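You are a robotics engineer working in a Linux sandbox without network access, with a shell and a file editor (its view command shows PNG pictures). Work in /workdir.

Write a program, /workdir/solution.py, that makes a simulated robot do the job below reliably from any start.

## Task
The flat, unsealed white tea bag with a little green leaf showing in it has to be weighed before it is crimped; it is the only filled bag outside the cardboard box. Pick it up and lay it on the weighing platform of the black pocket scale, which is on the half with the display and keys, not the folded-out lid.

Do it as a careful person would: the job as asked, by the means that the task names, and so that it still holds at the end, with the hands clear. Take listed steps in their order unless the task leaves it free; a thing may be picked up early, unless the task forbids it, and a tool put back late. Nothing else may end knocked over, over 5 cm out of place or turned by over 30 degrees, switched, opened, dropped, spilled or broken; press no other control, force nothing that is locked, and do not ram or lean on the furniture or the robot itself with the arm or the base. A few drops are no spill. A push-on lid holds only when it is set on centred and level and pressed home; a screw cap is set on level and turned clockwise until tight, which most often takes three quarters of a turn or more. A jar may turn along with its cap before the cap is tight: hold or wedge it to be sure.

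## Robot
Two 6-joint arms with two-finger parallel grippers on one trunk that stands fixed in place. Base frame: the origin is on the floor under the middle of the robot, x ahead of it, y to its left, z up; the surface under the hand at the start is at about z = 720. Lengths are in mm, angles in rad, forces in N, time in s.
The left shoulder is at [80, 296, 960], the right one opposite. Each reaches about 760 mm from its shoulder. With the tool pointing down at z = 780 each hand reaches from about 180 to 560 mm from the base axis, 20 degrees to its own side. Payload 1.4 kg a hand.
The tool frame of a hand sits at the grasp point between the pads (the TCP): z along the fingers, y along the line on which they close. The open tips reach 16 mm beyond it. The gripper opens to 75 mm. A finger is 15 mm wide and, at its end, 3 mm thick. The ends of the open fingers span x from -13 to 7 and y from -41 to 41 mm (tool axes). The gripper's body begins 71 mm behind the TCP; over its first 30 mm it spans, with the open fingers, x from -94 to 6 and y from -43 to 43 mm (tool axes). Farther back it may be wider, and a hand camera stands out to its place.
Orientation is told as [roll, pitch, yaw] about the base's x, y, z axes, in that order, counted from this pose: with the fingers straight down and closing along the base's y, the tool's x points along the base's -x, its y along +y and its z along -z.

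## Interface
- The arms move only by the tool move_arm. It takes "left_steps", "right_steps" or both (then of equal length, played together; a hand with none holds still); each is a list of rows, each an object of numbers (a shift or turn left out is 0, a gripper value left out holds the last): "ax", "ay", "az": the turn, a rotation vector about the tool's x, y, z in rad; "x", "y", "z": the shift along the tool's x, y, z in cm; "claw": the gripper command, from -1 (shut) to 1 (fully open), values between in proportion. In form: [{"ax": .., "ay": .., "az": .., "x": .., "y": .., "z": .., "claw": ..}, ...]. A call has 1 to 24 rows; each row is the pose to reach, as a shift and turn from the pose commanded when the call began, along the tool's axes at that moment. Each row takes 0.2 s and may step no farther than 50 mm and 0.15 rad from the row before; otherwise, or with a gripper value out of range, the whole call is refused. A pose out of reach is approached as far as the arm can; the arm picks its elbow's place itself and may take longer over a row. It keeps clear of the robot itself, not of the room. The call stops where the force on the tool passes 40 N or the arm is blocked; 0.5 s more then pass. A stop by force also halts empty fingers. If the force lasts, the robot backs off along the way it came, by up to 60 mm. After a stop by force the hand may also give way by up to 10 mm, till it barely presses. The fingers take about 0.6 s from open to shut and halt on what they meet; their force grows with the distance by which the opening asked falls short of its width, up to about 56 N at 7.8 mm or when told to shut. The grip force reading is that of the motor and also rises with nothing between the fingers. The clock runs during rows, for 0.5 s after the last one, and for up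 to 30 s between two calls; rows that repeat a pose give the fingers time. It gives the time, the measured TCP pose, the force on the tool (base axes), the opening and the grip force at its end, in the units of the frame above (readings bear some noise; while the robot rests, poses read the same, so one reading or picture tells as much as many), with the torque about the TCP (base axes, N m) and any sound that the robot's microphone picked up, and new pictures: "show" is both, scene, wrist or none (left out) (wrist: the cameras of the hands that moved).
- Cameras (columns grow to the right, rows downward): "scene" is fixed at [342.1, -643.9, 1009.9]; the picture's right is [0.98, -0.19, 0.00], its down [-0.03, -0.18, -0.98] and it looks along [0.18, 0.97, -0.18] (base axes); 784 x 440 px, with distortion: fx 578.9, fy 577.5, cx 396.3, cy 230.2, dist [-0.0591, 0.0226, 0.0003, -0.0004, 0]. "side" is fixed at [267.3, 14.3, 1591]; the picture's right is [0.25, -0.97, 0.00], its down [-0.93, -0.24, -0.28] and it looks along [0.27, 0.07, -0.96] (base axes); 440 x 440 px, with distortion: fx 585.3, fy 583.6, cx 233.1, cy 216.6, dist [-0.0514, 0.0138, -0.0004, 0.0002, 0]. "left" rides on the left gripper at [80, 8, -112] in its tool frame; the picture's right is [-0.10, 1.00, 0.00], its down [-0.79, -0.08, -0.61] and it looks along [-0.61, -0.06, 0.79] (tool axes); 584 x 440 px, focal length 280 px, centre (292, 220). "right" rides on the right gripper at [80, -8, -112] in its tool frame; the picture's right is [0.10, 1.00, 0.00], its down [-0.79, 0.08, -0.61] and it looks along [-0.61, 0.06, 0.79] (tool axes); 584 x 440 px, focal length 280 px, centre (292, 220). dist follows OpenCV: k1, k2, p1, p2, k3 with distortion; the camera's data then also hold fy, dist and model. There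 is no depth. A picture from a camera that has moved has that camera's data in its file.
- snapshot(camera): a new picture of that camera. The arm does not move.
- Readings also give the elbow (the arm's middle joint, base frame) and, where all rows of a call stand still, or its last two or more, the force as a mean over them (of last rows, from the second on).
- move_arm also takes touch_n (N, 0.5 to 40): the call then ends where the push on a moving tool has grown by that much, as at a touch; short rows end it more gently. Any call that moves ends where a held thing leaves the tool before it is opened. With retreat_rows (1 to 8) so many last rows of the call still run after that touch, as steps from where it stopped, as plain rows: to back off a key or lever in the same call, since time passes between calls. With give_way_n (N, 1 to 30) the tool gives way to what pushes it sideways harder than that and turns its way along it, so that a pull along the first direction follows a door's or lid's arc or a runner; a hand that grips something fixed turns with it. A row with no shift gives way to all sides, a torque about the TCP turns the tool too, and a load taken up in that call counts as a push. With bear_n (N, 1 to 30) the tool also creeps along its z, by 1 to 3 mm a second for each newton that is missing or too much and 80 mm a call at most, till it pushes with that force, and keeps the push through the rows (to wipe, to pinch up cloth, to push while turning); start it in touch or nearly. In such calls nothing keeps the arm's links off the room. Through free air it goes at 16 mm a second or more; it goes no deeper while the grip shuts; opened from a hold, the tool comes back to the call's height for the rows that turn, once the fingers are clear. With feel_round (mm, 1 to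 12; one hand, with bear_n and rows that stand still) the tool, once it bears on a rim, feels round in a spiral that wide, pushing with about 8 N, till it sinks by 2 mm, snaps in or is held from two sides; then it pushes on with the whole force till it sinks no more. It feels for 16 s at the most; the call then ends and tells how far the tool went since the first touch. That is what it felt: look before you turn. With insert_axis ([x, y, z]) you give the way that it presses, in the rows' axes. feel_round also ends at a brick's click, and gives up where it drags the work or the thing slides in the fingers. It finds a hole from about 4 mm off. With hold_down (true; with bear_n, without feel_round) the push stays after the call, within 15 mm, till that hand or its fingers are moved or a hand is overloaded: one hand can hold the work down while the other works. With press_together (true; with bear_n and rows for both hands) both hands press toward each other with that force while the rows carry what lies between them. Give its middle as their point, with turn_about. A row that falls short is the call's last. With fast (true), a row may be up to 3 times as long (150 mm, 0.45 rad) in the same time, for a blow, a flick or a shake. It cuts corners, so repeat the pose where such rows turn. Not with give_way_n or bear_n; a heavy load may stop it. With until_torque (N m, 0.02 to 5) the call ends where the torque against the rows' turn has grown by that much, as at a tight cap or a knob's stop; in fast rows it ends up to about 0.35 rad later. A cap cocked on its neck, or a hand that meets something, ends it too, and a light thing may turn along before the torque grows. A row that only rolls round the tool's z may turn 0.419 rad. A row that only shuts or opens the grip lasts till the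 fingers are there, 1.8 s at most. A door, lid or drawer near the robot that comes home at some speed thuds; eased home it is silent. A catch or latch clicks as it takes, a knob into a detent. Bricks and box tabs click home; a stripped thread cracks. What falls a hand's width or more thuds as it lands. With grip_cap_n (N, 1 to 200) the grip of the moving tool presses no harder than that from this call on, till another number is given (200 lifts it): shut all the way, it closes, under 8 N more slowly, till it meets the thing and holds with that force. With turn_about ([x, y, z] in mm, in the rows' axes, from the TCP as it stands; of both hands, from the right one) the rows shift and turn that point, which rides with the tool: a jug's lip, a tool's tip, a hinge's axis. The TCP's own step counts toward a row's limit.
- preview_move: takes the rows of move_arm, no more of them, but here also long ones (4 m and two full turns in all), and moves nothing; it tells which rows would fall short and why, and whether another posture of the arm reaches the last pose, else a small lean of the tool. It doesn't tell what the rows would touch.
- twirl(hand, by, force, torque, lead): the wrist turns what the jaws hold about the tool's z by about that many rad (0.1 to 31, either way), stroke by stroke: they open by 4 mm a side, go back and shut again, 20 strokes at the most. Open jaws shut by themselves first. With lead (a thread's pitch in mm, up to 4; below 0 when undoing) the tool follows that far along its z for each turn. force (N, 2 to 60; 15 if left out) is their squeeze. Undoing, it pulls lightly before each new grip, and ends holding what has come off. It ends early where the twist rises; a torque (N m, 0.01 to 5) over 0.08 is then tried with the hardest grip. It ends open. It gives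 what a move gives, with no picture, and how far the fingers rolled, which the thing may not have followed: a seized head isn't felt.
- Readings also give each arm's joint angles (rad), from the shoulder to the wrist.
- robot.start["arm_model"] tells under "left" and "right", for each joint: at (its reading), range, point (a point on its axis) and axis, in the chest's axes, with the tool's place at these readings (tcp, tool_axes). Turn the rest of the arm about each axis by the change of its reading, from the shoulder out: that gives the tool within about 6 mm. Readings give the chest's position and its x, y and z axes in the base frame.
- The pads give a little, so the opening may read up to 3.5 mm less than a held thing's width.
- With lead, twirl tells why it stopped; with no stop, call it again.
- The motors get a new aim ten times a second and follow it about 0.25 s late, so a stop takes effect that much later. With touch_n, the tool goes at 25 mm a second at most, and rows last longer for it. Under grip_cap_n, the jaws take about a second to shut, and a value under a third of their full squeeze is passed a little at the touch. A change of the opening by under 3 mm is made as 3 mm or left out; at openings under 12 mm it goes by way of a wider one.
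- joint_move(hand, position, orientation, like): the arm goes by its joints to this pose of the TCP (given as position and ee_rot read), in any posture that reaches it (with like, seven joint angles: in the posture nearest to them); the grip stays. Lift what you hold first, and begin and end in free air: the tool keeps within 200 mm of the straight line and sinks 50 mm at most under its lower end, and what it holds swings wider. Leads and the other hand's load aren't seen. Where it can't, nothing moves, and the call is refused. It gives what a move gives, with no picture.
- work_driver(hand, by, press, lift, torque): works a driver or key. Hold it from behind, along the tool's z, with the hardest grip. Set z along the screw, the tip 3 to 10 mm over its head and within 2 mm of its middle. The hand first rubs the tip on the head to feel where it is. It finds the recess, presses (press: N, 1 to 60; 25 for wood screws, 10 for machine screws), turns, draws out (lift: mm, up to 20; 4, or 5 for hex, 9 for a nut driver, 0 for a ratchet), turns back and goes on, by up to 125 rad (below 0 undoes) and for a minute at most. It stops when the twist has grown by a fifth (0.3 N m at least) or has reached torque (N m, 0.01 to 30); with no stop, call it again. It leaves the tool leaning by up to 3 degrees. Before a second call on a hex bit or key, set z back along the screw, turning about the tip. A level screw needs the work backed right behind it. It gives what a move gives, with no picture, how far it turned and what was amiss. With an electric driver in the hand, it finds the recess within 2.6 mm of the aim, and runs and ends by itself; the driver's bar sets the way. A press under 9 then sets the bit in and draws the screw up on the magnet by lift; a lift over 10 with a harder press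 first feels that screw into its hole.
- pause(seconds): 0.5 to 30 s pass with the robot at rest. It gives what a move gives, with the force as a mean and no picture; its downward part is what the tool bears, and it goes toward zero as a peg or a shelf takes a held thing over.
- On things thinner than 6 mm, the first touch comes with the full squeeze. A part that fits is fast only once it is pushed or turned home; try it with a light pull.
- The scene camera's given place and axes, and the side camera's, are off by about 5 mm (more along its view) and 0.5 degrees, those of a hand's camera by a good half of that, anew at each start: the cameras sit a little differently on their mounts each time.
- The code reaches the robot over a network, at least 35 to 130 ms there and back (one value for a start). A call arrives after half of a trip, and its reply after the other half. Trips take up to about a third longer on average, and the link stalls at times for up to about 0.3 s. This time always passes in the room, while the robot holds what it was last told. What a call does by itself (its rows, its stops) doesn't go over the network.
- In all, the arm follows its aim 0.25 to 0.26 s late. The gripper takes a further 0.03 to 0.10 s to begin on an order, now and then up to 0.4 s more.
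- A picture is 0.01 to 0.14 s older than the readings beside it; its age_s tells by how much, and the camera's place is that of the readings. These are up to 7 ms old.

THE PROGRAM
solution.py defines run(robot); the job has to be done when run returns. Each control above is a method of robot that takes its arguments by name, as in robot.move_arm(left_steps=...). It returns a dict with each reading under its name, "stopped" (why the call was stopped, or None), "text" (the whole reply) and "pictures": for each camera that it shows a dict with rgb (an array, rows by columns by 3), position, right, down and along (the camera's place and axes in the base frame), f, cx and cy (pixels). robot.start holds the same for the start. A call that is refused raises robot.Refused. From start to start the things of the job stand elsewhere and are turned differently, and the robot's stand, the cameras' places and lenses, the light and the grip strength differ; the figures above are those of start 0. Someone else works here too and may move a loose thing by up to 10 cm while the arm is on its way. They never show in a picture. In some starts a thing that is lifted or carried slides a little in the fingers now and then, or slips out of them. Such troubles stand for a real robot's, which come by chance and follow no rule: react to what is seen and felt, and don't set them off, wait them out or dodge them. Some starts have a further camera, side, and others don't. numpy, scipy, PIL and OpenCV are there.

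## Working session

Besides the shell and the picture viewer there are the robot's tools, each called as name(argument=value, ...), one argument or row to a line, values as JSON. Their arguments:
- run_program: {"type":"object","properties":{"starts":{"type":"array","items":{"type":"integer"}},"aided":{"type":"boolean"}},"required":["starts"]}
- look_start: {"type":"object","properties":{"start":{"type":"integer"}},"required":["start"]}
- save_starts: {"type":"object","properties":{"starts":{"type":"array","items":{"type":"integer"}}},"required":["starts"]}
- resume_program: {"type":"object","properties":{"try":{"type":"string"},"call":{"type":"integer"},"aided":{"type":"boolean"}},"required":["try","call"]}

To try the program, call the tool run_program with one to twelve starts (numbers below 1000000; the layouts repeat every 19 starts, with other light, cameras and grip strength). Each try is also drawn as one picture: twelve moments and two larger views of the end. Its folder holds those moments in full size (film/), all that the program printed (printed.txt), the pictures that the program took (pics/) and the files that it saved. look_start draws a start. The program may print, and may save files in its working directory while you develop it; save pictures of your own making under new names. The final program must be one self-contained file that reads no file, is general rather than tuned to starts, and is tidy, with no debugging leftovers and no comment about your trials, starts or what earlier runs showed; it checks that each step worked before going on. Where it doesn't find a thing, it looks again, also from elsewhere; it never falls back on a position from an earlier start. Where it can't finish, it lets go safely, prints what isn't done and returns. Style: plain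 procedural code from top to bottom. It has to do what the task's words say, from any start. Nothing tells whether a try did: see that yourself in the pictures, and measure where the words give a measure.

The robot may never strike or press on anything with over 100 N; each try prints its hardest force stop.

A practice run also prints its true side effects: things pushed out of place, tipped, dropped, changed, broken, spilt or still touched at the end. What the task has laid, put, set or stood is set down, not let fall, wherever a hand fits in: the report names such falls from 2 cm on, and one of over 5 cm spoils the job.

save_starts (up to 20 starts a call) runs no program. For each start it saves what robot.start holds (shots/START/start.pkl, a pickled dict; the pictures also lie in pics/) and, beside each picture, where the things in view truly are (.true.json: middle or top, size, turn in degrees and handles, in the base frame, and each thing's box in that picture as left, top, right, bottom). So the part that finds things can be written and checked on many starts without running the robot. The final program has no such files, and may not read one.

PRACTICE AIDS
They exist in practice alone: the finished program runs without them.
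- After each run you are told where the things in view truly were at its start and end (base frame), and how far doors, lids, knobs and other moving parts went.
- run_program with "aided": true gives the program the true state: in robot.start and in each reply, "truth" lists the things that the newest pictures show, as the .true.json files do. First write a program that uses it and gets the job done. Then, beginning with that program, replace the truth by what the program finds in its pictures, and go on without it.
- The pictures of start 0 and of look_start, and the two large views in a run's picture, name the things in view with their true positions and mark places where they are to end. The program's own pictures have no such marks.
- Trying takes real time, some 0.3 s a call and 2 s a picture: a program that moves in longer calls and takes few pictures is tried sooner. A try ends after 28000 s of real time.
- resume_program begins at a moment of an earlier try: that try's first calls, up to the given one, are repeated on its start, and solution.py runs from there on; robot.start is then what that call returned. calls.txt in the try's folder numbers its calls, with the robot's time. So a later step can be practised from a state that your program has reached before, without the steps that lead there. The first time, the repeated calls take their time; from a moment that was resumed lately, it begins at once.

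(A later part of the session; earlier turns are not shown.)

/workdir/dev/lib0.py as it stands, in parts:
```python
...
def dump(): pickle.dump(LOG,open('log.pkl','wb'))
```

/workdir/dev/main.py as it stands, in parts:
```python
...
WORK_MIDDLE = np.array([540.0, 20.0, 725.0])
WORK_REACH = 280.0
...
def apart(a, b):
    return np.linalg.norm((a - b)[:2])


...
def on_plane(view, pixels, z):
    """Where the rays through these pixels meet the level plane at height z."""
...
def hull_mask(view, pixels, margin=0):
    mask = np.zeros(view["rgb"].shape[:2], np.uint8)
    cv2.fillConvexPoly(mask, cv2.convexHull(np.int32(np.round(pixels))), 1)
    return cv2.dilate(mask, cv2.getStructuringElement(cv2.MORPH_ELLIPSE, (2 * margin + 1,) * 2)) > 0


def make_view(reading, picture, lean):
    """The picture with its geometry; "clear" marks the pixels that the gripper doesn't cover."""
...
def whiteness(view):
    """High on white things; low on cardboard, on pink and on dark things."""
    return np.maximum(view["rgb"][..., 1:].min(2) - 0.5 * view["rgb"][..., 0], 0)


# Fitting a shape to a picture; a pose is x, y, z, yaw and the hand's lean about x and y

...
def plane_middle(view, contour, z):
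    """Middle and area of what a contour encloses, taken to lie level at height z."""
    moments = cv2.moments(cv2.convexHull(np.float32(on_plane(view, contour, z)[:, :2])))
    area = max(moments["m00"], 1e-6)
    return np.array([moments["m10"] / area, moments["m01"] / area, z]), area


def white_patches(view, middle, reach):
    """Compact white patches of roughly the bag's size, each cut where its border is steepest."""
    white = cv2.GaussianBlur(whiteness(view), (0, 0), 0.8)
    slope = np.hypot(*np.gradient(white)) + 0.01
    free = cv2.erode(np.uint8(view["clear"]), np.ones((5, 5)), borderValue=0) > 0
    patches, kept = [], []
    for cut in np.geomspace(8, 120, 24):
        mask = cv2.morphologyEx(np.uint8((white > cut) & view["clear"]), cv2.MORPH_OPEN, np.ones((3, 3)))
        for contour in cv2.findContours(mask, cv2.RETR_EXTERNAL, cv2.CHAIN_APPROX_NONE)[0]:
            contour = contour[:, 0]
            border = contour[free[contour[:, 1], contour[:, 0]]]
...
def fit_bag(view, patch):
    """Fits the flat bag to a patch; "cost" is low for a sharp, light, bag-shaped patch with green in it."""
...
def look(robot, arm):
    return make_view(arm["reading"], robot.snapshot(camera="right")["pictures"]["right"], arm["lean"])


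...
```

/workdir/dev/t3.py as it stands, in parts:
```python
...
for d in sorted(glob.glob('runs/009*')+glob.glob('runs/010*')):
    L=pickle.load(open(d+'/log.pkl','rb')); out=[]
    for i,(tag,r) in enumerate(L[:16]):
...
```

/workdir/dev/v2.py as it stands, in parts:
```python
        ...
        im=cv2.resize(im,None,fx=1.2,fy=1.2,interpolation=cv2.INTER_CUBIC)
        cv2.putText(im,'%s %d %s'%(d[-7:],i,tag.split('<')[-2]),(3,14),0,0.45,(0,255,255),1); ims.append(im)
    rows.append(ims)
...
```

run_program(
  starts=[42,43,44,45,46,47],
  aided=true,
)

```text
start 42: the program ran to its end; ended at 105 s after 56 calls; force stops 0; side effects: none; picture: runs/014_start42/film.png
truly, at the start (base frame, mm): unsealed tea bag middle [499.0, 113.0, 725.0], its own corners [[521.0, 153.0, 726.0], [467.0, 146.0, 726.0], [477.0, 76.0, 725.0], [531.0, 84.0, 725.0]], 100% lying open; scale platform top [663.0, -106.0, 740.0], turned -151.0 degrees; crimping iron jaw middle [501.0, -43.0, 735.0], turned to 16.0 degrees (shut 16.0, open 0.0); mini crimping iron middle [532.0, -62.0, 735.0], turned 93.0 degrees; scale lid middle [605.0, -123.0, 739.0], turned to 180.0 degrees (shut 0.0, open 180.0); leaf sack middle [627.0, -357.0, 908.0], turned -90.0 degrees; dried leaf middle [474.0, 26.0, 724.0], turned 45.0 degrees; dried leaf middle [486.0, 38.0, 724.0], turned 8.0 degrees; scale power key middle [624.0, -72.0, 737.0], slid to -0.0 (shut 0.0, open 2.0); scale tare key middle [629.0, -81.0, 737.0], slid to -0.0 (shut 0.0, open 2.0); dry stalk middle [647.0, -191.0, 724.0], turned -90.0 degrees; pocket scale middle [658.0, -94.0, 732.0], turned -151.0 degrees; crimping iron cord middle [552.0, -490.0, 729.0]; dried leaf middle [621.0, 354.0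, 724.0], turned -28.0 degrees; plastic plate middle [665.0, 110.0, 734.0], turned -90.0 degrees; plastic spoon middle [669.0, 76.0, 730.0], turned 71.0 degrees
truly, at the end (base frame, mm): unsealed tea bag middle [568.0, 0.0, 736.0], its own corners [[592.0, 22.0, 757.0], [543.0, 31.0, 736.0], [544.0, -29.0, 724.0], [598.0, -24.0, 732.0]], 76% lying open; scale platform top [663.0, -106.0, 740.0], turned -151.0 degrees; crimping iron jaw middle [501.0, -43.0, 735.0], turned to 16.0 degrees (shut 16.0, open 0.0); crimping iron switch middle [539.0, -81.0, 747.0], slid to 7.0 (shut 0.0, open 7.0); mini crimping iron middle [532.0, -62.0, 735.0], turned 93.0 degrees; dried leaf middle [474.0, 26.0, 724.0], turned 45.0 degrees; dried leaf middle [486.0, 38.0, 724.0], turned 8.0 degrees; scale lid middle [605.0, -123.0, 739.0], turned to 180.0 degrees (shut 0.0, open 180.0); scale power key middle [624.0, -72.0, 737.0], slid to -0.0 (shut 0.0, open 2.0); scale tare key middle [629.0, -81.0, 737.0], slid to -0.0 (shut 0.0, open 2.0); pocket scale middle [658.0, -94.0, 732.0], turned -151.0 degrees; dry stalk middle [647.0, -191.0, 724.0], turned -90.0 degrees; plastic spoon middle [669.0, 76.0, 730.0], turned 71.0 degrees; plastic plate middle [665.0, 110.0, 734.0], turned -90.0 degrees; dried leaf middle [621.0, 354.0, 724.0], turned -28.0 degrees; leaf sack middle [627.0, -357.0, 908.0], turned -90.0 degrees
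truly, parts that move: crimping iron jaw turns from 16 (shut) to 0 (open) degrees: 16 at the start, 16 to 16 on the way, 16 at the end; scale lid turns from 0 (shut) to 180 (open) degrees: 180 at the start, 180 to 180 on the way, 180 at the end; scale power key slides from 0 (shut) to 2 (open) mm: -0 at the start, -0 to -0 on the way, -0 at the end; scale tare key slides from 0 (shut) to 2 (open) mm: -0 at the start, -0 to -0 on the way, -0 at the end; crimping iron switch slides from 0 (shut) to 7 (open) mm: 7 at the start, 7 to 7 on the way, 7 at the end
touch 5.182810632660448
pinch 18 [498.6 139.4 738.3] flat True cost -18.0 1.6
LET GO at 0.5
slip [660.4 -88.8 805.3]
Not done: the tea bag was not found, and is not known to lie on the scale.

start 43: the program ran to its end; ended at 68 s after 41 calls; force stops 0; side effects: none; picture: runs/014_start43/film.png
truly, at the start (base frame, mm): unsealed tea bag middle [499.0, 163.0, 725.0], its own corners [[521.0, 203.0, 726.0], [467.0, 196.0, 726.0], [477.0, 126.0, 725.0], [531.0, 134.0, 725.0]], 100% lying open; scale platform top [648.0, -29.0, 740.0], turned -20.0 degrees; dried leaf middle [486.0, 88.0, 724.0], turned 8.0 degrees; dried leaf middle [474.0, 76.0, 724.0], turned 45.0 degrees; dried leaf middle [552.0, 344.0, 724.0], turned -15.0 degrees; dried leaf middle [545.0, 398.0, 724.0], turned 15.0 degrees; crimping iron jaw middle [501.0, 7.0, 735.0], turned to 16.0 degrees (shut 16.0, open 0.0); mini crimping iron middle [532.0, -12.0, 735.0], turned 93.0 degrees; plastic plate middle [665.0, 160.0, 734.0], turned -90.0 degrees; dried leaf middle [621.0, 404.0, 724.0], turned -28.0 degrees; plastic spoon middle [669.0, 126.0, 730.0], turned 71.0 degrees; pocket scale middle [641.0,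 -41.0, 732.0], turned -20.0 degrees
truly, at the end (base frame, mm): unsealed tea bag middle [539.0, 113.0, 743.0], its own corners [[568.0, 126.0, 762.0], [525.0, 152.0, 739.0], [513.0, 87.0, 724.0], [562.0, 83.0, 749.0]], 81% lying open; scale platform top [648.0, -29.0, 740.0], turned -20.0 degrees; crimping iron jaw middle [501.0, 7.0, 735.0], turned to 16.0 degrees (shut 16.0, open 0.0); crimping iron switch middle [539.0, -31.0, 747.0], slid to 7.0 (shut 0.0, open 7.0); mini crimping iron middle [532.0, -12.0, 735.0], turned 93.0 degrees; dried leaf middle [474.0, 76.0, 724.0], turned 45.0 degrees; dried leaf middle [486.0, 88.0, 724.0], turned 8.0 degrees; pocket scale middle [641.0, -41.0, 732.0], turned -20.0 degrees; scale power key middle [647.0, -81.0, 737.0], slid to -0.0 (shut 0.0, open 2.0); scale tare key middle [650.0, -70.0, 737.0], slid to -0.0 (shut 0.0, open 2.0); dried leaf middle [552.0, 344.0, 724.0], turned -15.0 degrees; dried leaf middle [545.0, 398.0, 724.0], turned 15.0 degrees; scale lid middle [698.0, -62.0, 739.0], turned to 180.0 degrees (shut 0.0, open 180.0); plastic spoon middle [669.0, 126.0, 730.0], turned 71.0 degrees; plastic plate middle [665.0, 160.0, 734.0], turned -90.0 degrees; leaf sack middle [627.0, -307.0, 908.0], turned -90.0 degrees
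truly, parts that move: crimping iron jaw turns from 16 (shut) to 0 (open) degrees: 16 at the start, 16 to 16 on the way, 16 at the end; scale power key slides from 0 (shut) to 2 (open) mm: -0 at the start, -0 to -0 on the way, -0 at the end; scale tare key slides from 0 (shut) to 2 (open) mm: -0 at the start, -0 to -0 on the way, -0 at the end; scale lid turns from 0 (shut) to 180 (open) degrees: 180 at the start, 180 to 180 on the way, 180 at the end; crimping iron switch slides from 0 (shut) to 7 (open) mm: 7 at the start, 7 to 7 on the way, 7 at the end
touch 10.87493514426751
pinch 18 [513.2 167.  719.2] flat True cost -19.1 1.3
LET GO at 0.3
slip [658.  -25.4 783.2]
Not done: the tea bag was not found, and is not known to lie on the scale.

start 44: the program ran to its end; ended at 123 s after 65 calls; force stops 0; side effects: none; picture: runs/014_start44/film.png
truly, at the start (base frame, mm): unsealed tea bag middle [499.0, 113.0, 725.0], its own corners [[521.0, 153.0, 726.0], [467.0, 146.0, 726.0], [477.0, 76.0, 725.0], [531.0, 84.0, 725.0]], 100% lying open; scale platform top [658.0, -105.0, 740.0], turned -154.0 degrees; crimping iron jaw middle [501.0, -43.0, 735.0], turned to 16.0 degrees (shut 16.0, open 0.0); mini crimping iron middle [532.0, -62.0, 735.0], turned 93.0 degrees; dried leaf middle [474.0, 26.0, 724.0], turned 45.0 degrees; scale lid middle [599.0, -119.0, 739.0], turned to 180.0 degrees (shut 0.0, open 180.0); dried leaf middle [486.0, 38.0, 724.0], turned 8.0 degrees; scale power key middle [621.0, -68.0, 737.0], slid to -0.0 (shut 0.0, open 2.0); scale tare key middle [626.0, -78.0, 737.0], slid to -0.0 (shut 0.0, open 2.0); leaf sack middle [627.0, -357.0, 908.0], turned -90.0 degrees; pocket scale middle [654.0, -92.0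, 732.0], turned -154.0 degrees; dried leaf middle [552.0, 294.0, 724.0], turned -15.0 degrees; plastic spoon middle [669.0, 76.0, 730.0], turned 71.0 degrees; crimping iron cord middle [552.0, -490.0, 729.0]; plastic plate middle [665.0, 110.0, 734.0], turned -90.0 degrees
truly, at the end (base frame, mm): unsealed tea bag middle [664.0, -109.0, 743.0], its own corners [[693.0, -88.0, 740.0], [644.0, -78.0, 742.0], [641.0, -140.0, 744.0], [689.0, -124.0, 751.0]], 72% lying open; scale platform top [658.0, -105.0, 740.0], turned -153.0 degrees; crimping iron jaw middle [501.0, -43.0, 735.0], turned to 16.0 degrees (shut 16.0, open 0.0); dried leaf middle [474.0, 26.0, 724.0], turned 45.0 degrees; crimping iron switch middle [539.0, -81.0, 747.0], slid to 7.0 (shut 0.0, open 7.0); mini crimping iron middle [532.0, -62.0, 735.0], turned 93.0 degrees; dried leaf middle [486.0, 38.0, 724.0], turned 8.0 degrees; scale lid middle [599.0, -119.0, 739.0], turned to 180.0 degrees (shut 0.0, open 180.0); scale power key middle [621.0, -68.0, 737.0], slid to -0.0 (shut 0.0, open 2.0); scale tare key middle [626.0, -78.0, 737.0], slid to -0.0 (shut 0.0, open 2.0); pocket scale middle [654.0, -92.0, 732.0], turned -153.0 degrees; plastic spoon middle [669.0, 76.0, 730.0], turned 71.0 degrees; dried leaf middle [552.0, 294.0, 724.0], turned -15.0 degrees; plastic plate middle [665.0, 110.0, 734.0], turned -90.0 degrees; dried leaf middle [601.0, 428.0, 724.0], turned -55.0 degrees; dried leaf middle [621.0, 354.0, 724.0], turned -28.0 degrees
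truly, parts that move: crimping iron jaw turns from 16 (shut) to 0 (open) degrees: 16 at the start, 16 to 16 on the way, 16 at the end; scale lid turns from 0 (shut) to 180 (open) degrees: 180 at the start, 180 to 180 on the way, 180 at the end; scale power key slides from 0 (shut) to 2 (open) mm: -0 at the start, -0 to -0 on the way, -0 at the end; scale tare key slides from 0 (shut) to 2 (open) mm: -0 at the start, -0 to -0 on the way, -0 at the end; crimping iron switch slides from 0 (shut) to 7 (open) mm: 7 at the start, 7 to 7 on the way, 7 at the end
touch 4.695539418360681
pinch 18 [507.8 123.4 729.1] flat True cost -18.6 1.8
LET GO at 0.7
slip [663.6 -98.9 799.7]
touch 1.8731953662130536
pinch 18 [613.  -34.1 733.1] flat False cost -3.0 1.8
off [ 5.4 -4.1  4. ] fit 1.00 cost -2.6
The tea bag lies on the weighing platform.

start 45: the program ran to its end; ended at 247 s after 150 calls; force stops 0; side effects: none; picture: runs/014_start45/film.png
truly, at the start (base frame, mm): unsealed tea bag middle [499.0, 163.0, 725.0], its own corners [[521.0, 203.0, 726.0], [467.0, 196.0, 726.0], [477.0, 126.0, 725.0], [531.0, 134.0, 725.0]], 100% lying open; scale platform top [630.0, -66.0, 740.0], turned -107.0 degrees; crimping iron jaw middle [501.0, 7.0, 735.0], turned to 16.0 degrees (shut 16.0, open 0.0); mini crimping iron middle [532.0, -12.0, 735.0], turned 93.0 degrees; scale power key middle [578.0, -68.0, 737.0], slid to -0.0 (shut 0.0, open 2.0); dried leaf middle [474.0, 76.0, 724.0], turned 45.0 degrees; dried leaf middle [486.0, 88.0, 724.0], turned 8.0 degrees; scale tare key middle [588.0, -71.0, 737.0], slid to -0.0 (shut 0.0, open 2.0); scale lid middle [600.0, -119.0, 739.0], turned to 180.0 degrees (shut 0.0, open 180.0); pocket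 scale middle [617.0, -60.0, 732.0], turned -107.0 degrees; leaf sack middle [627.0, -307.0, 908.0], turned -90.0 degrees; plastic plate middle [665.0, 160.0, 734.0], turned -90.0 degrees; plastic spoon middle [669.0, 126.0, 730.0], turned 71.0 degrees; crimping iron cord middle [552.0, -440.0, 729.0]; dried leaf middle [621.0, 404.0, 724.0], turned -28.0 degrees
truly, at the end (base frame, mm): unsealed tea bag middle [500.0, 163.0, 727.0], its own corners [[534.0, 185.0, 724.0], [480.0, 197.0, 726.0], [467.0, 142.0, 726.0], [520.0, 131.0, 726.0]], 86% lying open; scale platform top [639.0, -21.0, 740.0], turned -84.0 degrees; crimping iron jaw middle [501.0, 7.0, 735.0], turned to 16.0 degrees (shut 16.0, open 0.0); crimping iron switch middle [539.0, -31.0, 747.0], slid to 7.0 (shut 0.0, open 7.0); mini crimping iron middle [532.0, -12.0, 735.0], turned 93.0 degrees; dried leaf middle [474.0, 76.0, 724.0], turned 45.0 degrees; dried leaf middle [486.0, 88.0, 724.0], turned 8.0 degrees; scale power key middle [592.0, -44.0, 737.0], slid to -0.0 (shut 0.0, open 2.0); scale tare key middle [603.0, -42.0, 737.0], slid to -0.0 (shut 0.0, open 2.0); pocket scale middle [625.0, -21.0, 732.0], turned -84.0 degrees; scale lid middle [632.0, -81.0, 739.0], turned to 180.0 degrees (shut 0.0, open 180.0); plastic spoon middle [669.0, 126.0, 730.0], turned 71.0 degrees; plastic plate middle [665.0, 160.0, 734.0], turned -90.0 degrees; leaf sack middle [627.0, -307.0, 908.0], turned -90.0 degrees; dried leaf middle [621.0, 404.0, 724.0], turned -28.0 degrees; filter bag pack middle [859.0, -20.0, 739.0], turned -85.0 degrees
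truly, parts that move: crimping iron jaw turns from 16 (shut) to 0 (open) degrees: 16 at the start, 16 to 16 on the way, 16 at the end; scale power key slides from 0 (shut) to 2 (open) mm: -0 at the start, -0 to -0 on the way, -0 at the end; scale tare key slides from 0 (shut) to 2 (open) mm: -0 at the start, -0 to -0 on the way, -0 at the end; scale lid turns from 0 (shut) to 180 (open) degrees: 180 at the start, 179.9 to 180 on the way, 180 at the end; crimping iron switch slides from 0 (shut) to 7 (open) mm: 7 at the start, 7 to 7 on the way, 7 at the end
touch 8.477149503336705
pinch 18 [502.9 177.3 730.7] flat True cost -19.0 1.6
LET GO at 0.0
slip [627.6 -57.6 797.7]
touch 21.121643398635683
pinch 18 [639.1 -67.  747.8] flat False cost -6.5 18.0
touch 20.65314173183242
pinch 23 [648.  -59.9 739.2] flat True cost -6.6 23.0
touch 21.272408696303955
pinch 28 [650.2 -58.5 741.6] flat True cost -7.2 28.0
touch 21.997670859877417
pinch 33 [652.6 -51.9 741.9] flat False cost -5.0 33.0
touch 21.71655183636085
pinch 33 [652.5 -46.1 743.4] flat False cost -4.8 33.0
touch 22.176023820190835
pinch 33 [656.1 -40.2 743.9] flat False cost -5.9 33.0
touch 16.626031006135236
pinch 33 [648.  -89.2 743.9] flat False cost 2.7 33.0
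Not done: the tea bag does not lie on the middle of the platform.

start 46: the program ran to its end; ended at 131 s after 65 calls; force stops 0; side effects: none; picture: runs/014_start46/film.png
truly, at the start (base frame, mm): unsealed tea bag middle [499.0, 113.0, 725.0], its own corners [[521.0, 153.0, 726.0], [467.0, 146.0, 726.0], [477.0, 76.0, 725.0], [531.0, 84.0, 725.0]], 100% lying open; scale platform top [649.0, -111.0, 740.0], turned -82.0 degrees; dried leaf middle [474.0, 26.0, 724.0], turned 45.0 degrees; dried leaf middle [486.0, 38.0, 724.0], turned 8.0 degrees; crimping iron jaw middle [501.0, -43.0, 735.0], turned to 16.0 degrees (shut 16.0, open 0.0); mini crimping iron middle [532.0, -62.0, 735.0], turned 93.0 degrees; dried leaf middle [545.0, 348.0, 724.0], turned 15.0 degrees; leaf sack middle [627.0, -357.0, 908.0], turned -90.0 degrees; scale power key middle [603.0, -135.0, 737.0], slid to -0.0 (shut 0.0, open 2.0); scale tare key middle [614.0, -133.0, 737.0], slid to -0.0 (shut 0.0, open 2.0)
truly, at the end (base frame, mm): unsealed tea bag middle [652.0, -113.0, 744.0], its own corners [[685.0, -133.0, 745.0], [669.0, -82.0, 743.0], [620.0, -103.0, 750.0], [633.0, -135.0, 747.0]], 67% lying open; scale platform top [650.0, -111.0, 740.0], turned -82.0 degrees; crimping iron jaw middle [501.0, -43.0, 735.0], turned to 16.0 degrees (shut 16.0, open 0.0); dried leaf middle [474.0, 26.0, 724.0], turned 45.0 degrees; crimping iron switch middle [539.0, -81.0, 747.0], slid to 7.0 (shut 0.0, open 7.0); dried leaf middle [486.0, 38.0, 724.0], turned 8.0 degrees; mini crimping iron middle [532.0, -62.0, 735.0], turned 93.0 degrees; scale power key middle [603.0, -135.0, 737.0], slid to -0.0 (shut 0.0, open 2.0); scale tare key middle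 [614.0, -133.0, 737.0], slid to -0.0 (shut 0.0, open 2.0); pocket scale middle [636.0, -111.0, 732.0], turned -82.0 degrees; dried leaf middle [545.0, 348.0, 724.0], turned 15.0 degrees; scale lid middle [645.0, -171.0, 739.0], turned to 180.0 degrees (shut 0.0, open 180.0); plastic spoon middle [669.0, 76.0, 730.0], turned 71.0 degrees; plastic plate middle [665.0, 110.0, 734.0], turned -90.0 degrees; dried leaf middle [621.0, 354.0, 724.0], turned -28.0 degrees; leaf sack middle [627.0, -357.0, 908.0], turned -90.0 degrees
truly, parts that move: crimping iron jaw turns from 16 (shut) to 0 (open) degrees: 16 at the start, 16 to 16 on the way, 16 at the end; scale power key slides from 0 (shut) to 2 (open) mm: -0 at the start, -0 to -0 on the way, -0 at the end; scale tare key slides from 0 (shut) to 2 (open) mm: -0 at the start, -0 to -0 on the way, -0 at the end; scale lid turns from 0 (shut) to 180 (open) degrees: 180 at the start, 180 to 180 on the way, 180 at the end; crimping iron switch slides from 0 (shut) to 7 (open) mm: 7 at the start, 7 to 7 on the way, 7 at the end
touch 8.384204521373135
pinch 18 [505.4 118.8 723.8] flat True cost -19.1 1.7
LET GO at 0.0
slip [ 650.9 -112.2  794. ]
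touch 8.74215342939408
pinch 18 [501.7 120.1 731. ] flat False cost -3.7 1.7
off [ 5.8 -0.1  4. ] fit 0.84 cost -3.1
The tea bag lies on the weighing platform.

start 47: the program ran to its end; ended at 96 s after 57 calls; force stops 0; side effects: none; picture: runs/014_start47/film.png
truly, at the start (base frame, mm): unsealed tea bag middle [499.0, 113.0, 725.0], its own corners [[521.0, 153.0, 726.0], [467.0, 146.0, 726.0], [477.0, 77.0, 725.0], [531.0, 84.0, 725.0]], 100% lying open; scale platform top [596.0, -81.0, 740.0], turned 1.0 degrees; crimping iron jaw middle [501.0, -43.0, 735.0], turned to 16.0 degrees (shut 16.0, open 0.0); mini crimping iron middle [532.0, -62.0, 735.0], turned 93.0 degrees; leaf sack middle [627.0, -357.0, 908.0], turned -90.0 degrees; scale power key middle [613.0, -130.0, 737.0], slid to -0.0 (shut 0.0, open 2.0); pocket scale middle [594.0, -95.0, 732.0], turned 1.0 degrees; scale tare key middle [613.0, -119.0, 737.0], slid to -0.0 (shut 0.0, open 2.0); dried leaf middle [474.0, 26.0, 724.0], turned 45.0 degrees; dried leaf middle [486.0, 38.0, 724.0], turned 8.0 degrees; dry stalk middle [647.0, -191.0, 724.0], turned -90.0 degrees; scale lid middle [655.0, -94.0, 739.0], turned to 180.0 degrees (shut 0.0, open 180.0); crimping iron cord middle [553.0, -490.0, 729.0]; plastic plate middle [665.0, 110.0, 734.0], turned -90.0 degrees; plastic spoon middle [669.0, 76.0, 730.0], turned 71.0 degrees
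truly, at the end (base frame, mm): unsealed tea bag middle [538.0, 14.0, 747.0], its own corners [[561.0, 48.0, 742.0], [507.0, 40.0, 744.0], [518.0, -21.0, 750.0], [570.0, -6.0, 739.0]], 90% lying open; scale platform top [596.0, -81.0, 740.0], turned 1.0 degrees; crimping iron jaw middle [501.0, -43.0, 735.0], turned to 16.0 degrees (shut 16.0, open 0.0); crimping iron switch middle [539.0, -81.0, 747.0], slid to 7.0 (shut 0.0, open 7.0); dried leaf middle [474.0, 26.0, 724.0], turned 45.0 degrees; mini crimping iron middle [532.0, -62.0, 735.0], turned 93.0 degrees; dried leaf middle [486.0, 38.0, 724.0], turned 8.0 degrees; pocket scale middle [594.0, -95.0, 732.0], turned 1.0 degrees; scale tare key middle [613.0, -119.0, 737.0], slid to -0.0 (shut 0.0, open 2.0); scale power key middle [613.0, -130.0, 737.0], slid to -0.0 (shut 0.0, open 2.0); scale lid middle [655.0, -94.0, 739.0], turned to 180.0 degrees (shut 0.0, open 180.0); plastic spoon middle [669.0, 76.0, 730.0], turned 71.0 degrees; plastic plate middle [665.0, 110.0, 734.0], turned -90.0 degrees; dry stalk middle [647.0, -191.0, 724.0], turned -90.0 degrees; dried leaf middle [621.0, 355.0, 724.0], turned -28.0 degrees; leaf sack middle [627.0, -357.0, 908.0], turned -90.0 degrees
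truly, parts that move: crimping iron jaw turns from 16 (shut) to 0 (open) degrees: 16 at the start, 16 to 16 on the way, 16 at the end; scale power key slides from 0 (shut) to 2 (open) mm: -0 at the start, -0 to -0 on the way, -0 at the end; scale tare key slides from 0 (shut) to 2 (open) mm: -0 at the start, -0 to -0 on the way, -0 at the end; scale lid turns from 0 (shut) to 180 (open) degrees: 180 at the start, 180 to 180 on the way, 180 at the end; crimping iron switch slides from 0 (shut) to 7 (open) mm: 7 at the start, 7 to 7 on the way, 7 at the end
touch 4.872490403010829
pinch 18 [512.3 127.2 729.5] flat True cost -19.2 1.6
LET GO at 0.5
slip [594.1 -73.1 784.3]
Not done: the tea bag was not found, and is not known to lie on the scale.
```

```bash
cd /workdir; cat > dev/v3.py <<'E'
# full wrist pictures after the slip: v3.py out n dirs...
import sys,pickle,numpy as np,cv2
rows=[]
n=int(sys.argv[2])
for d in sys.argv[3:]:
    L=pickle.load(open(d+'/log.pkl','rb')); ims=[]; on=False
    for i,(tag,r) in enumerate(L):
        if r.get('call')=='pause': on=True
        if r.get('call')!='snapshot' or not on: continue
        im=r['pictures']['right']['rgb'][::-1,::-1,::-1].copy()
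        im=cv2.resize(im,None,fx=0.85,fy=0.85,interpolation=cv2.INTER_AREA)
        cv2.putText(im,'%s %d %s'%(d[-7:],i,tag.split('<')[1]),(3,14),0,0.45,(0,255,255),1); ims.append(im)
    rows.append(ims[:n])
cv2.imwrite(sys.argv[1],np.vstack([np.hstack(r+[r[0]*0]*(n-len(r))) for r in rows]))
E
python dev/v3.py /tmp/v.png 3 runs/014_start42 runs/014_start43 runs/014_start45 runs/014_start47
```

```text
(no output)
```

View /tmp/v.png

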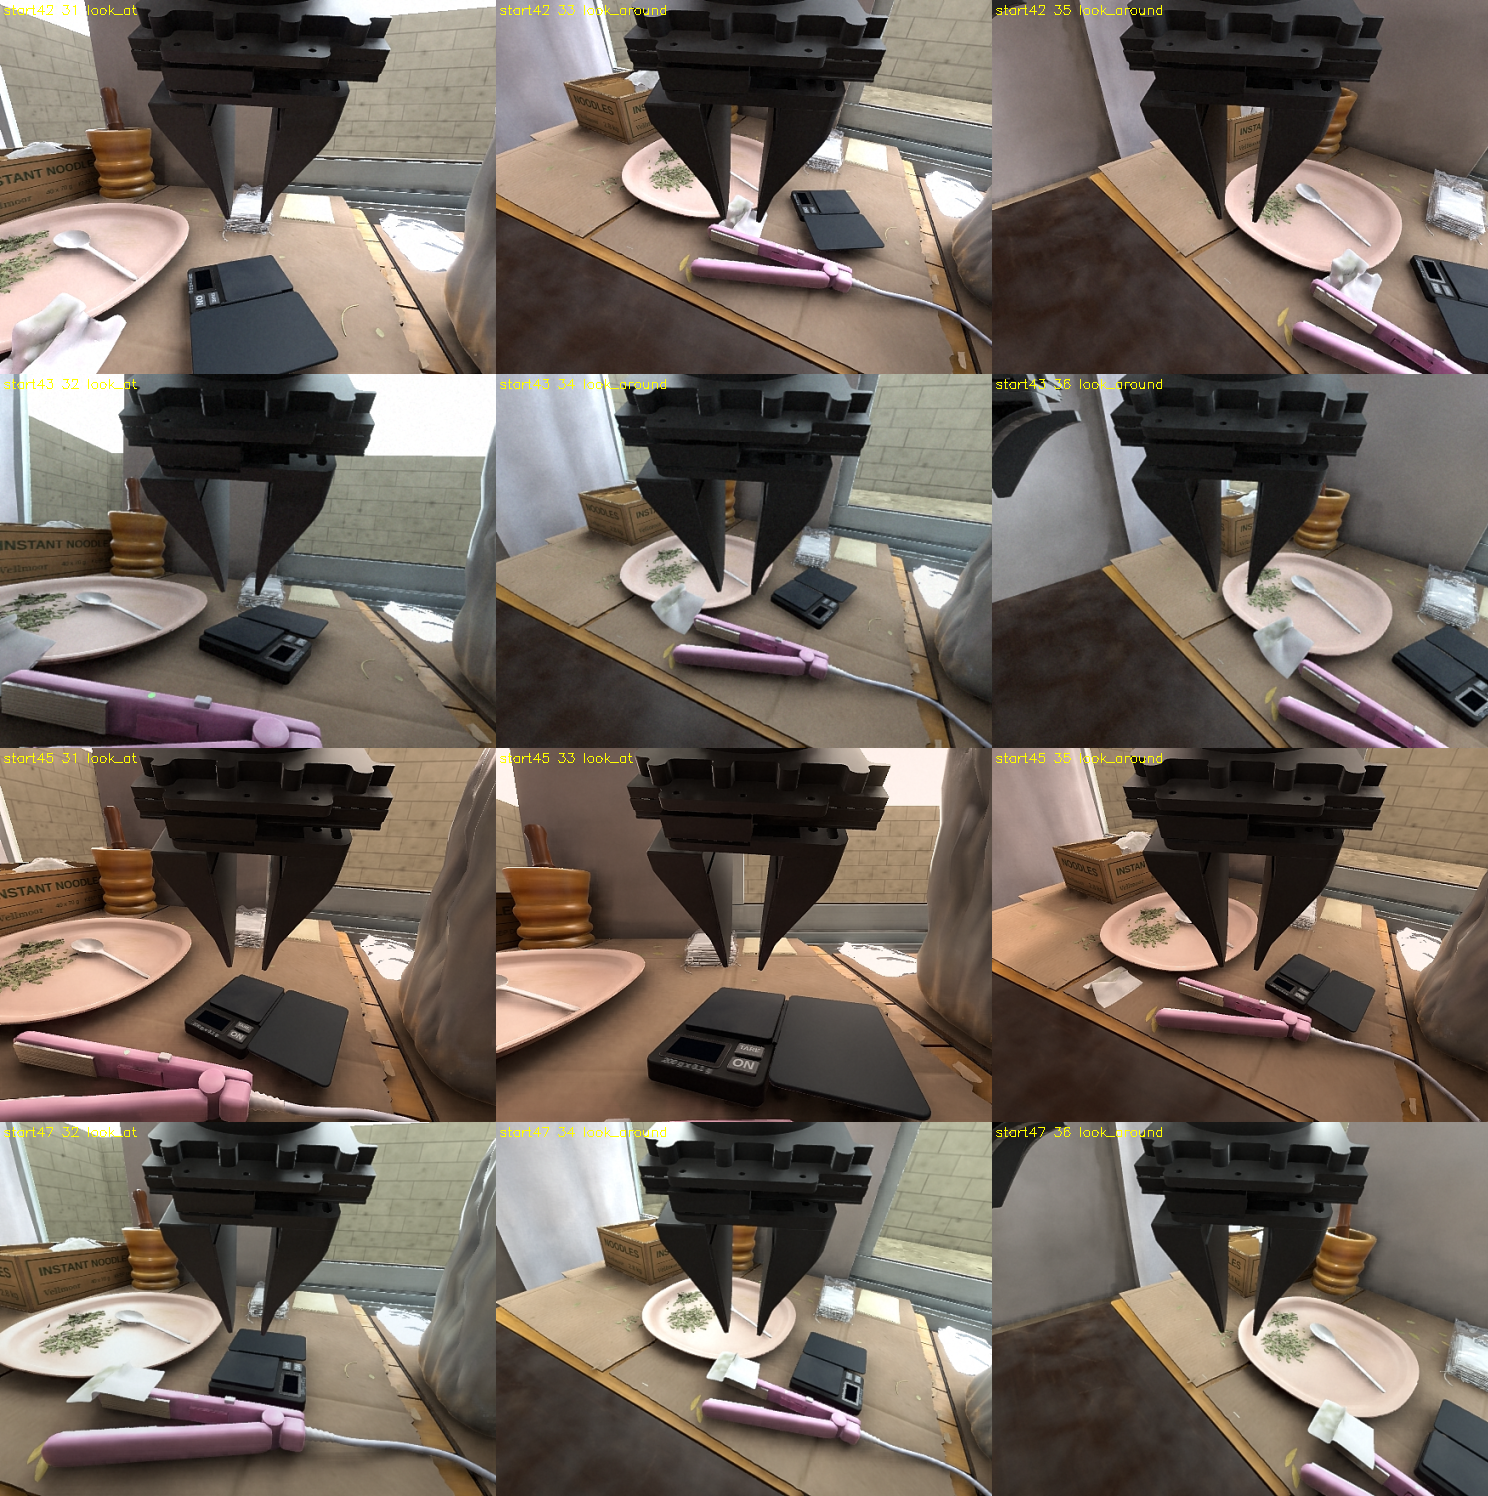

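```bash
cd /workdir; cat > dev/v4.py <<'E'
import sys,pickle,numpy as np,cv2
sys.path.insert(0,'dev')
from main import *
rows=[]
for d,i in [(42,35),(43,34),(43,36),(47,32),(47,34),(45,35)]:
    L=pickle.load(open('runs/014_start%d/log.pkl'%d,'rb')); r=L[i][1]
    v=make_view(r,r['pictures']['right'],r['lean'])
    rgb=cv2.GaussianBlur(v['rgb'],(0,0),1)+10
    a=np.log(rgb[...,1]/rgb[...,0]); b=np.log(rgb[...,2]/rgb[...,0]); m=np.log(rgb[...,1:].min(2)/rgb[...,0])
    ims=[v['rgb'][...,::-1]]+[np.dstack([x]*3) for x in (whiteness(v)*2,(a+0.3)*600,(m+0.4)*500)]
    rows.append(np.hstack([np.uint8(np.clip(x,0,255))[::-1,::-1][170:440,0:440] for x in ims]))
cv2.imwrite('/tmp/v.png',np.vstack(rows))
E
python dev/v4.py
```

```text
(no output)
```

View /tmp/v.png

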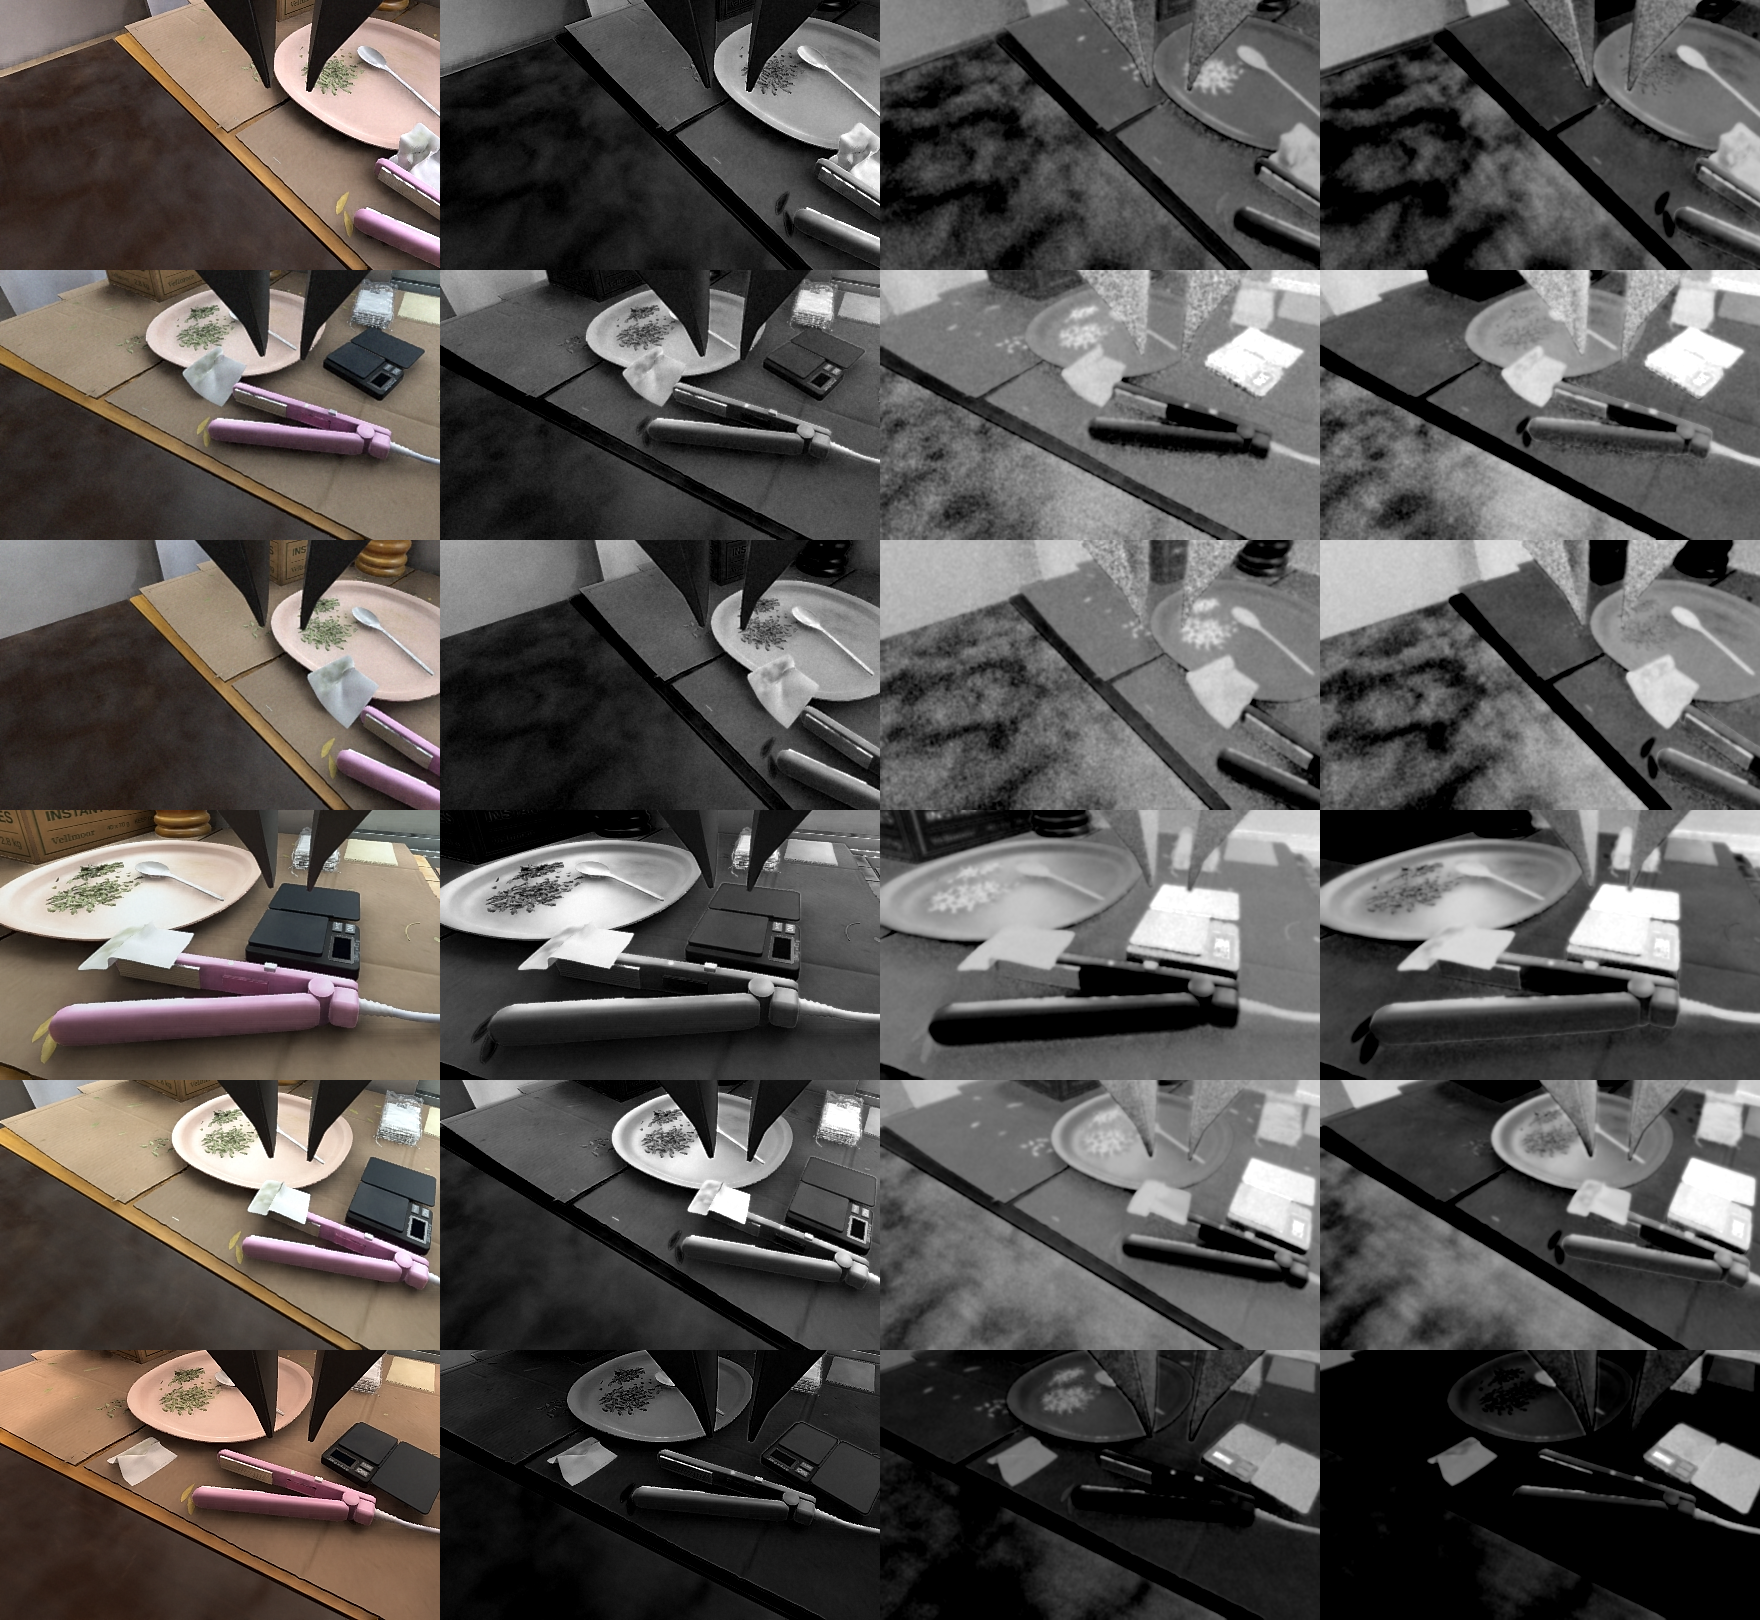

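```bash
cd /workdir; ls -d runs/*/log.pkl | cut -d/ -f2 | cut -c1-3 | uniq -c | tr '\n' ' '; python - <<'E'
import pickle
L=pickle.load(open('runs/014_start42/log.pkl','rb'))
print([t for t in L[35][1]['truth'] if 'tea bag' in t['name']], L[35][1].keys())
E
nproc
```

```text
      1 002       2 003       3 004      10 005       4 006       4 007       6 008       4 009       6 010       6 011      10 012       8 013       6 014 [{'name': 'unsealed tea bag', 'centre': [568.0, 0.0, 736.0], 'corners': [[598.0, -24.0, 732.0], [592.0, 22.0, 757.0], [543.0, 31.0, 736.0], [544.0, -29.0, 724.0]], 'top_z': 757.0, 'own_corners': [[592.0, 22.0, 757.0], [543.0, 31.0, 736.0], [544.0, -29.0, 724.0], [598.0, -24.0, 732.0]], 'lies_open': 0.76}] dict_keys(['stopped', 'text', 'clock', 'left_position', 'left_ee_rot', 'left_wrist_force', 'left_mean force', 'left_ft_torque', 'left_grip_width', 'left_grip_force', 'left_joint angles', 'left_elbow', 'right_position', 'right_ee_rot', 'right_wrist_force', 'right_mean force', 'right_ft_torque', 'right_grip_width', 'right_grip_force', 'right_joint angles', 'right_elbow', "right joints allow a turn about the tool's z of", 'chest position', 'chest axes', 'truth', 'pictures', 'call', 'kw', 'lean'])
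2
```

```bash
cd /workdir; python - <<'E'
s=open('dev/main.py').read()
s=s.replace('''# Fitting a shape to a picture;''','''def ground_colour(view):
    """The cardboard's colour in this picture: the median over the work place, without its darkest third."""
    pixels = np.moveaxis(np.indices(view["clear"].shape)[::-1], 0, -1)
    away = np.linalg.norm(on_plane(view, pixels, WORK_MIDDLE[2]) - WORK_MIDDLE, axis=2)
    colours = view["rgb"][view["clear"] & (away < WORK_REACH)]
    return np.median(colours[colours[:, 0] >= np.percentile(colours[:, 0], 33)], axis=0) + 5


def paleness(view, ground):
    """High on light things without colour, however they are shaded; tells the creased bag from the pink plate."""
    shares = (cv2.GaussianBlur(view["rgb"], (0, 0), 0.7) + 5) / ground
    hue = np.log(shares[..., 1:].min(2) / shares[..., 0])
    return 300 * np.clip(hue, 0, 1) * np.clip((shares[..., 1] - 0.7) / 0.3, 0, 1)


# Fitting a shape to a picture;''')
s=s.replace('''def white_patches(view, middle, reach):
    """Compact white patches of roughly the bag's size, each cut where its border is steepest."""
    white = cv2.GaussianBlur(whiteness(view), (0, 0), 0.8)''','''def white_patches(view, image, middle, reach):
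    """Compact light patches in the image, of roughly the bag's size, each cut where its border is steepest."""
    white = cv2.GaussianBlur(image, (0, 0), 0.8)''')
open('dev/main.py','w').write(s)
E
cat > dev/t4.py <<'E'
import sys,pickle,glob,numpy as np,cv2
sys.path.insert(0,'dev')
from main import *
from multiprocessing import Pool
def one(d):
    out=[]
    L=pickle.load(open(d+'/log.pkl','rb'))
    for i,(tag,r) in enumerate(L):
        if r.get('call')!='snapshot' or 'right' not in r['pictures'] or r.get('lean') is None or not r.get('truth'): continue
        if r['right_grip_width']<5: continue
        v=make_view(r,r['pictures']['right'],r['lean'])
        t=[t for t in r['truth'] if t['name']=='unsealed tea bag']
        g=ground_colour(v)
        for src,im in (('w',whiteness(v)),('p',paleness(v,g))):
            for p in white_patches(v,im,WORK_MIDDLE,WORK_REACH):
                b=fit_bag(v,p); ins=hull_mask(v,p['contour'])&v['clear']
                col=(np.median(v['rgb'][ins],axis=0)+5)/g
                true=bool(t) and apart(plane_middle(v,p['contour'],t[0]['centre'][2])[0],np.array(t[0]['centre']))<38
                out.append(dict(d=d,i=i,tag=tag,src=src,cost=b['cost'],true=true,light=col[1],hue=np.log(col[1:].min()/col[0]),centre=p['centre'],open=t[0]['lies_open'] if t else None,contour=p['contour'],sharp=p['sharp'],rough=b['rough']))
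        out.append(dict(d=d,i=i,tag=tag,src='-',g=g,seen=t[0] if t else None))
    return out
if __name__=='__main__':
    ds=sorted(sum([glob.glob('runs/%s_*'%k) for k in sys.argv[1:]],[]))
    R=sum(Pool(2).map(one,ds),[]); pickle.dump(R,open('/tmp/R.pkl','wb'))
E
cat > dev/t5.py <<'E'
import pickle,numpy as np
np.set_printoptions(precision=2,suppress=True,linewidth=200)
R=pickle.load(open('/tmp/R.pkl','rb'))
q=lambda x:np.percentile(x,[0,2,10,50,90,98,100]) if len(x) else None
for src in 'wp':
  for name,f in (('flat',lambda r:r['true'] and r['open']>0.985),('creased',lambda r:r['true'] and r['open']<=0.985),('false',lambda r:not r['true'])):
    S=[r for r in R if r['src']==src and f(r) and np.isfinite(r['cost'])]
    print(src,name,len(S),'cost',q([r['cost'] for r in S]),'light',q([r['light'] for r in S]),'hue',q([r['hue'] for r in S]))
E
time python dev/t4.py 009 010 011 012 014; python dev/t5.py
```

```text
w flat 116 cost [-19.56 -19.37 -19.1  -17.78 -16.12 -15.06 -14.6 ] light [1.3  1.43 1.6  1.73 1.87 1.94 1.96] hue [0.1  0.12 0.13 0.16 0.18 0.2  0.22]
w creased 57 cost [-8.19 -7.97 -7.03 -3.31  7.59  8.52  8.94] light [0.99 1.06 1.16 1.49 1.74 1.88 1.9 ] hue [0.1  0.1  0.12 0.15 0.18 0.19 0.19]
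w false 163 cost [-17.76 -17.3  -14.06  -1.31   8.79  14.09  15.42] light [0.29 0.34 0.46 0.93 1.81 1.94 1.95] hue [-0.05 -0.04  0.    0.16  0.25  0.27  0.3 ]
p flat 116 cost [-19.83 -19.62 -19.28 -18.1  -16.35 -15.77 -15.41] light [1.3  1.43 1.6  1.72 1.87 1.93 1.96] hue [0.1  0.11 0.13 0.16 0.18 0.2  0.22]
p creased 74 cost [-16.   -14.93  -7.19  -3.94   2.13   8.06  10.38] light [1.01 1.09 1.2  1.45 1.78 1.85 1.88] hue [0.08 0.09 0.1  0.15 0.18 0.19 0.2 ]
p false 218 cost [-17.96 -17.36 -15.74   0.44  12.23  14.67  17.  ] light [0.77 0.83 0.88 1.27 1.79 1.97 2.19] hue [0.04 0.05 0.07 0.14 0.21 0.23 0.25]
real	0m28.633s
user	0m51.354s
sys	0m1.291s
```

```bash
cd /workdir; cat > dev/t6.py <<'E'
import sys,pickle,numpy as np,cv2
R=pickle.load(open('/tmp/R.pkl','rb'))
S=[r for r in R if r['src']!='-' and eval(sys.argv[1])]
S.sort(key=lambda r:r['cost']); print(len(S))
S=S[::max(1,-(-len(S)//60))]
ims=[];C={}
for r in S:
    if r['d'] not in C: C[r['d']]=pickle.load(open(r['d']+'/log.pkl','rb'))
    im=C[r['d']][r['i']][1]['pictures']['right']['rgb'][...,::-1].copy()
    cv2.polylines(im,[np.int32(r['contour'])],True,(255,0,0),1)
    x,y,w,h=cv2.boundingRect(np.int32(r['contour'])); s=int(max(w,h)*0.8)+10
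    im=cv2.getRectSubPix(im,(2*s,2*s),(x+w/2,y+h/2))[::-1,::-1]
    im=cv2.resize(im,(150,150))
    cv2.putText(im,'%s %s %d'%(r['d'][5:8],r['d'][14:],r['i']),(2,12),0,0.42,(0,255,255),1)
    cv2.putText(im,'%s c%.0f l%.2f h%.2f'%(r['src'],r['cost'],r['light'],r['hue']),(2,145),0,0.42,(0,255,255),1); ims.append(im)
ims+=[ims[0]*0]*(-len(ims)%10)
cv2.imwrite('/tmp/v.png',np.vstack([np.hstack(ims[k:k+10]) for k in range(0,len(ims),10)]))
E
python dev/t6.py "not r['true'] and r['cost']<5 and r['light']>0.95 and r['src']=='p'"
```

```text
102
```

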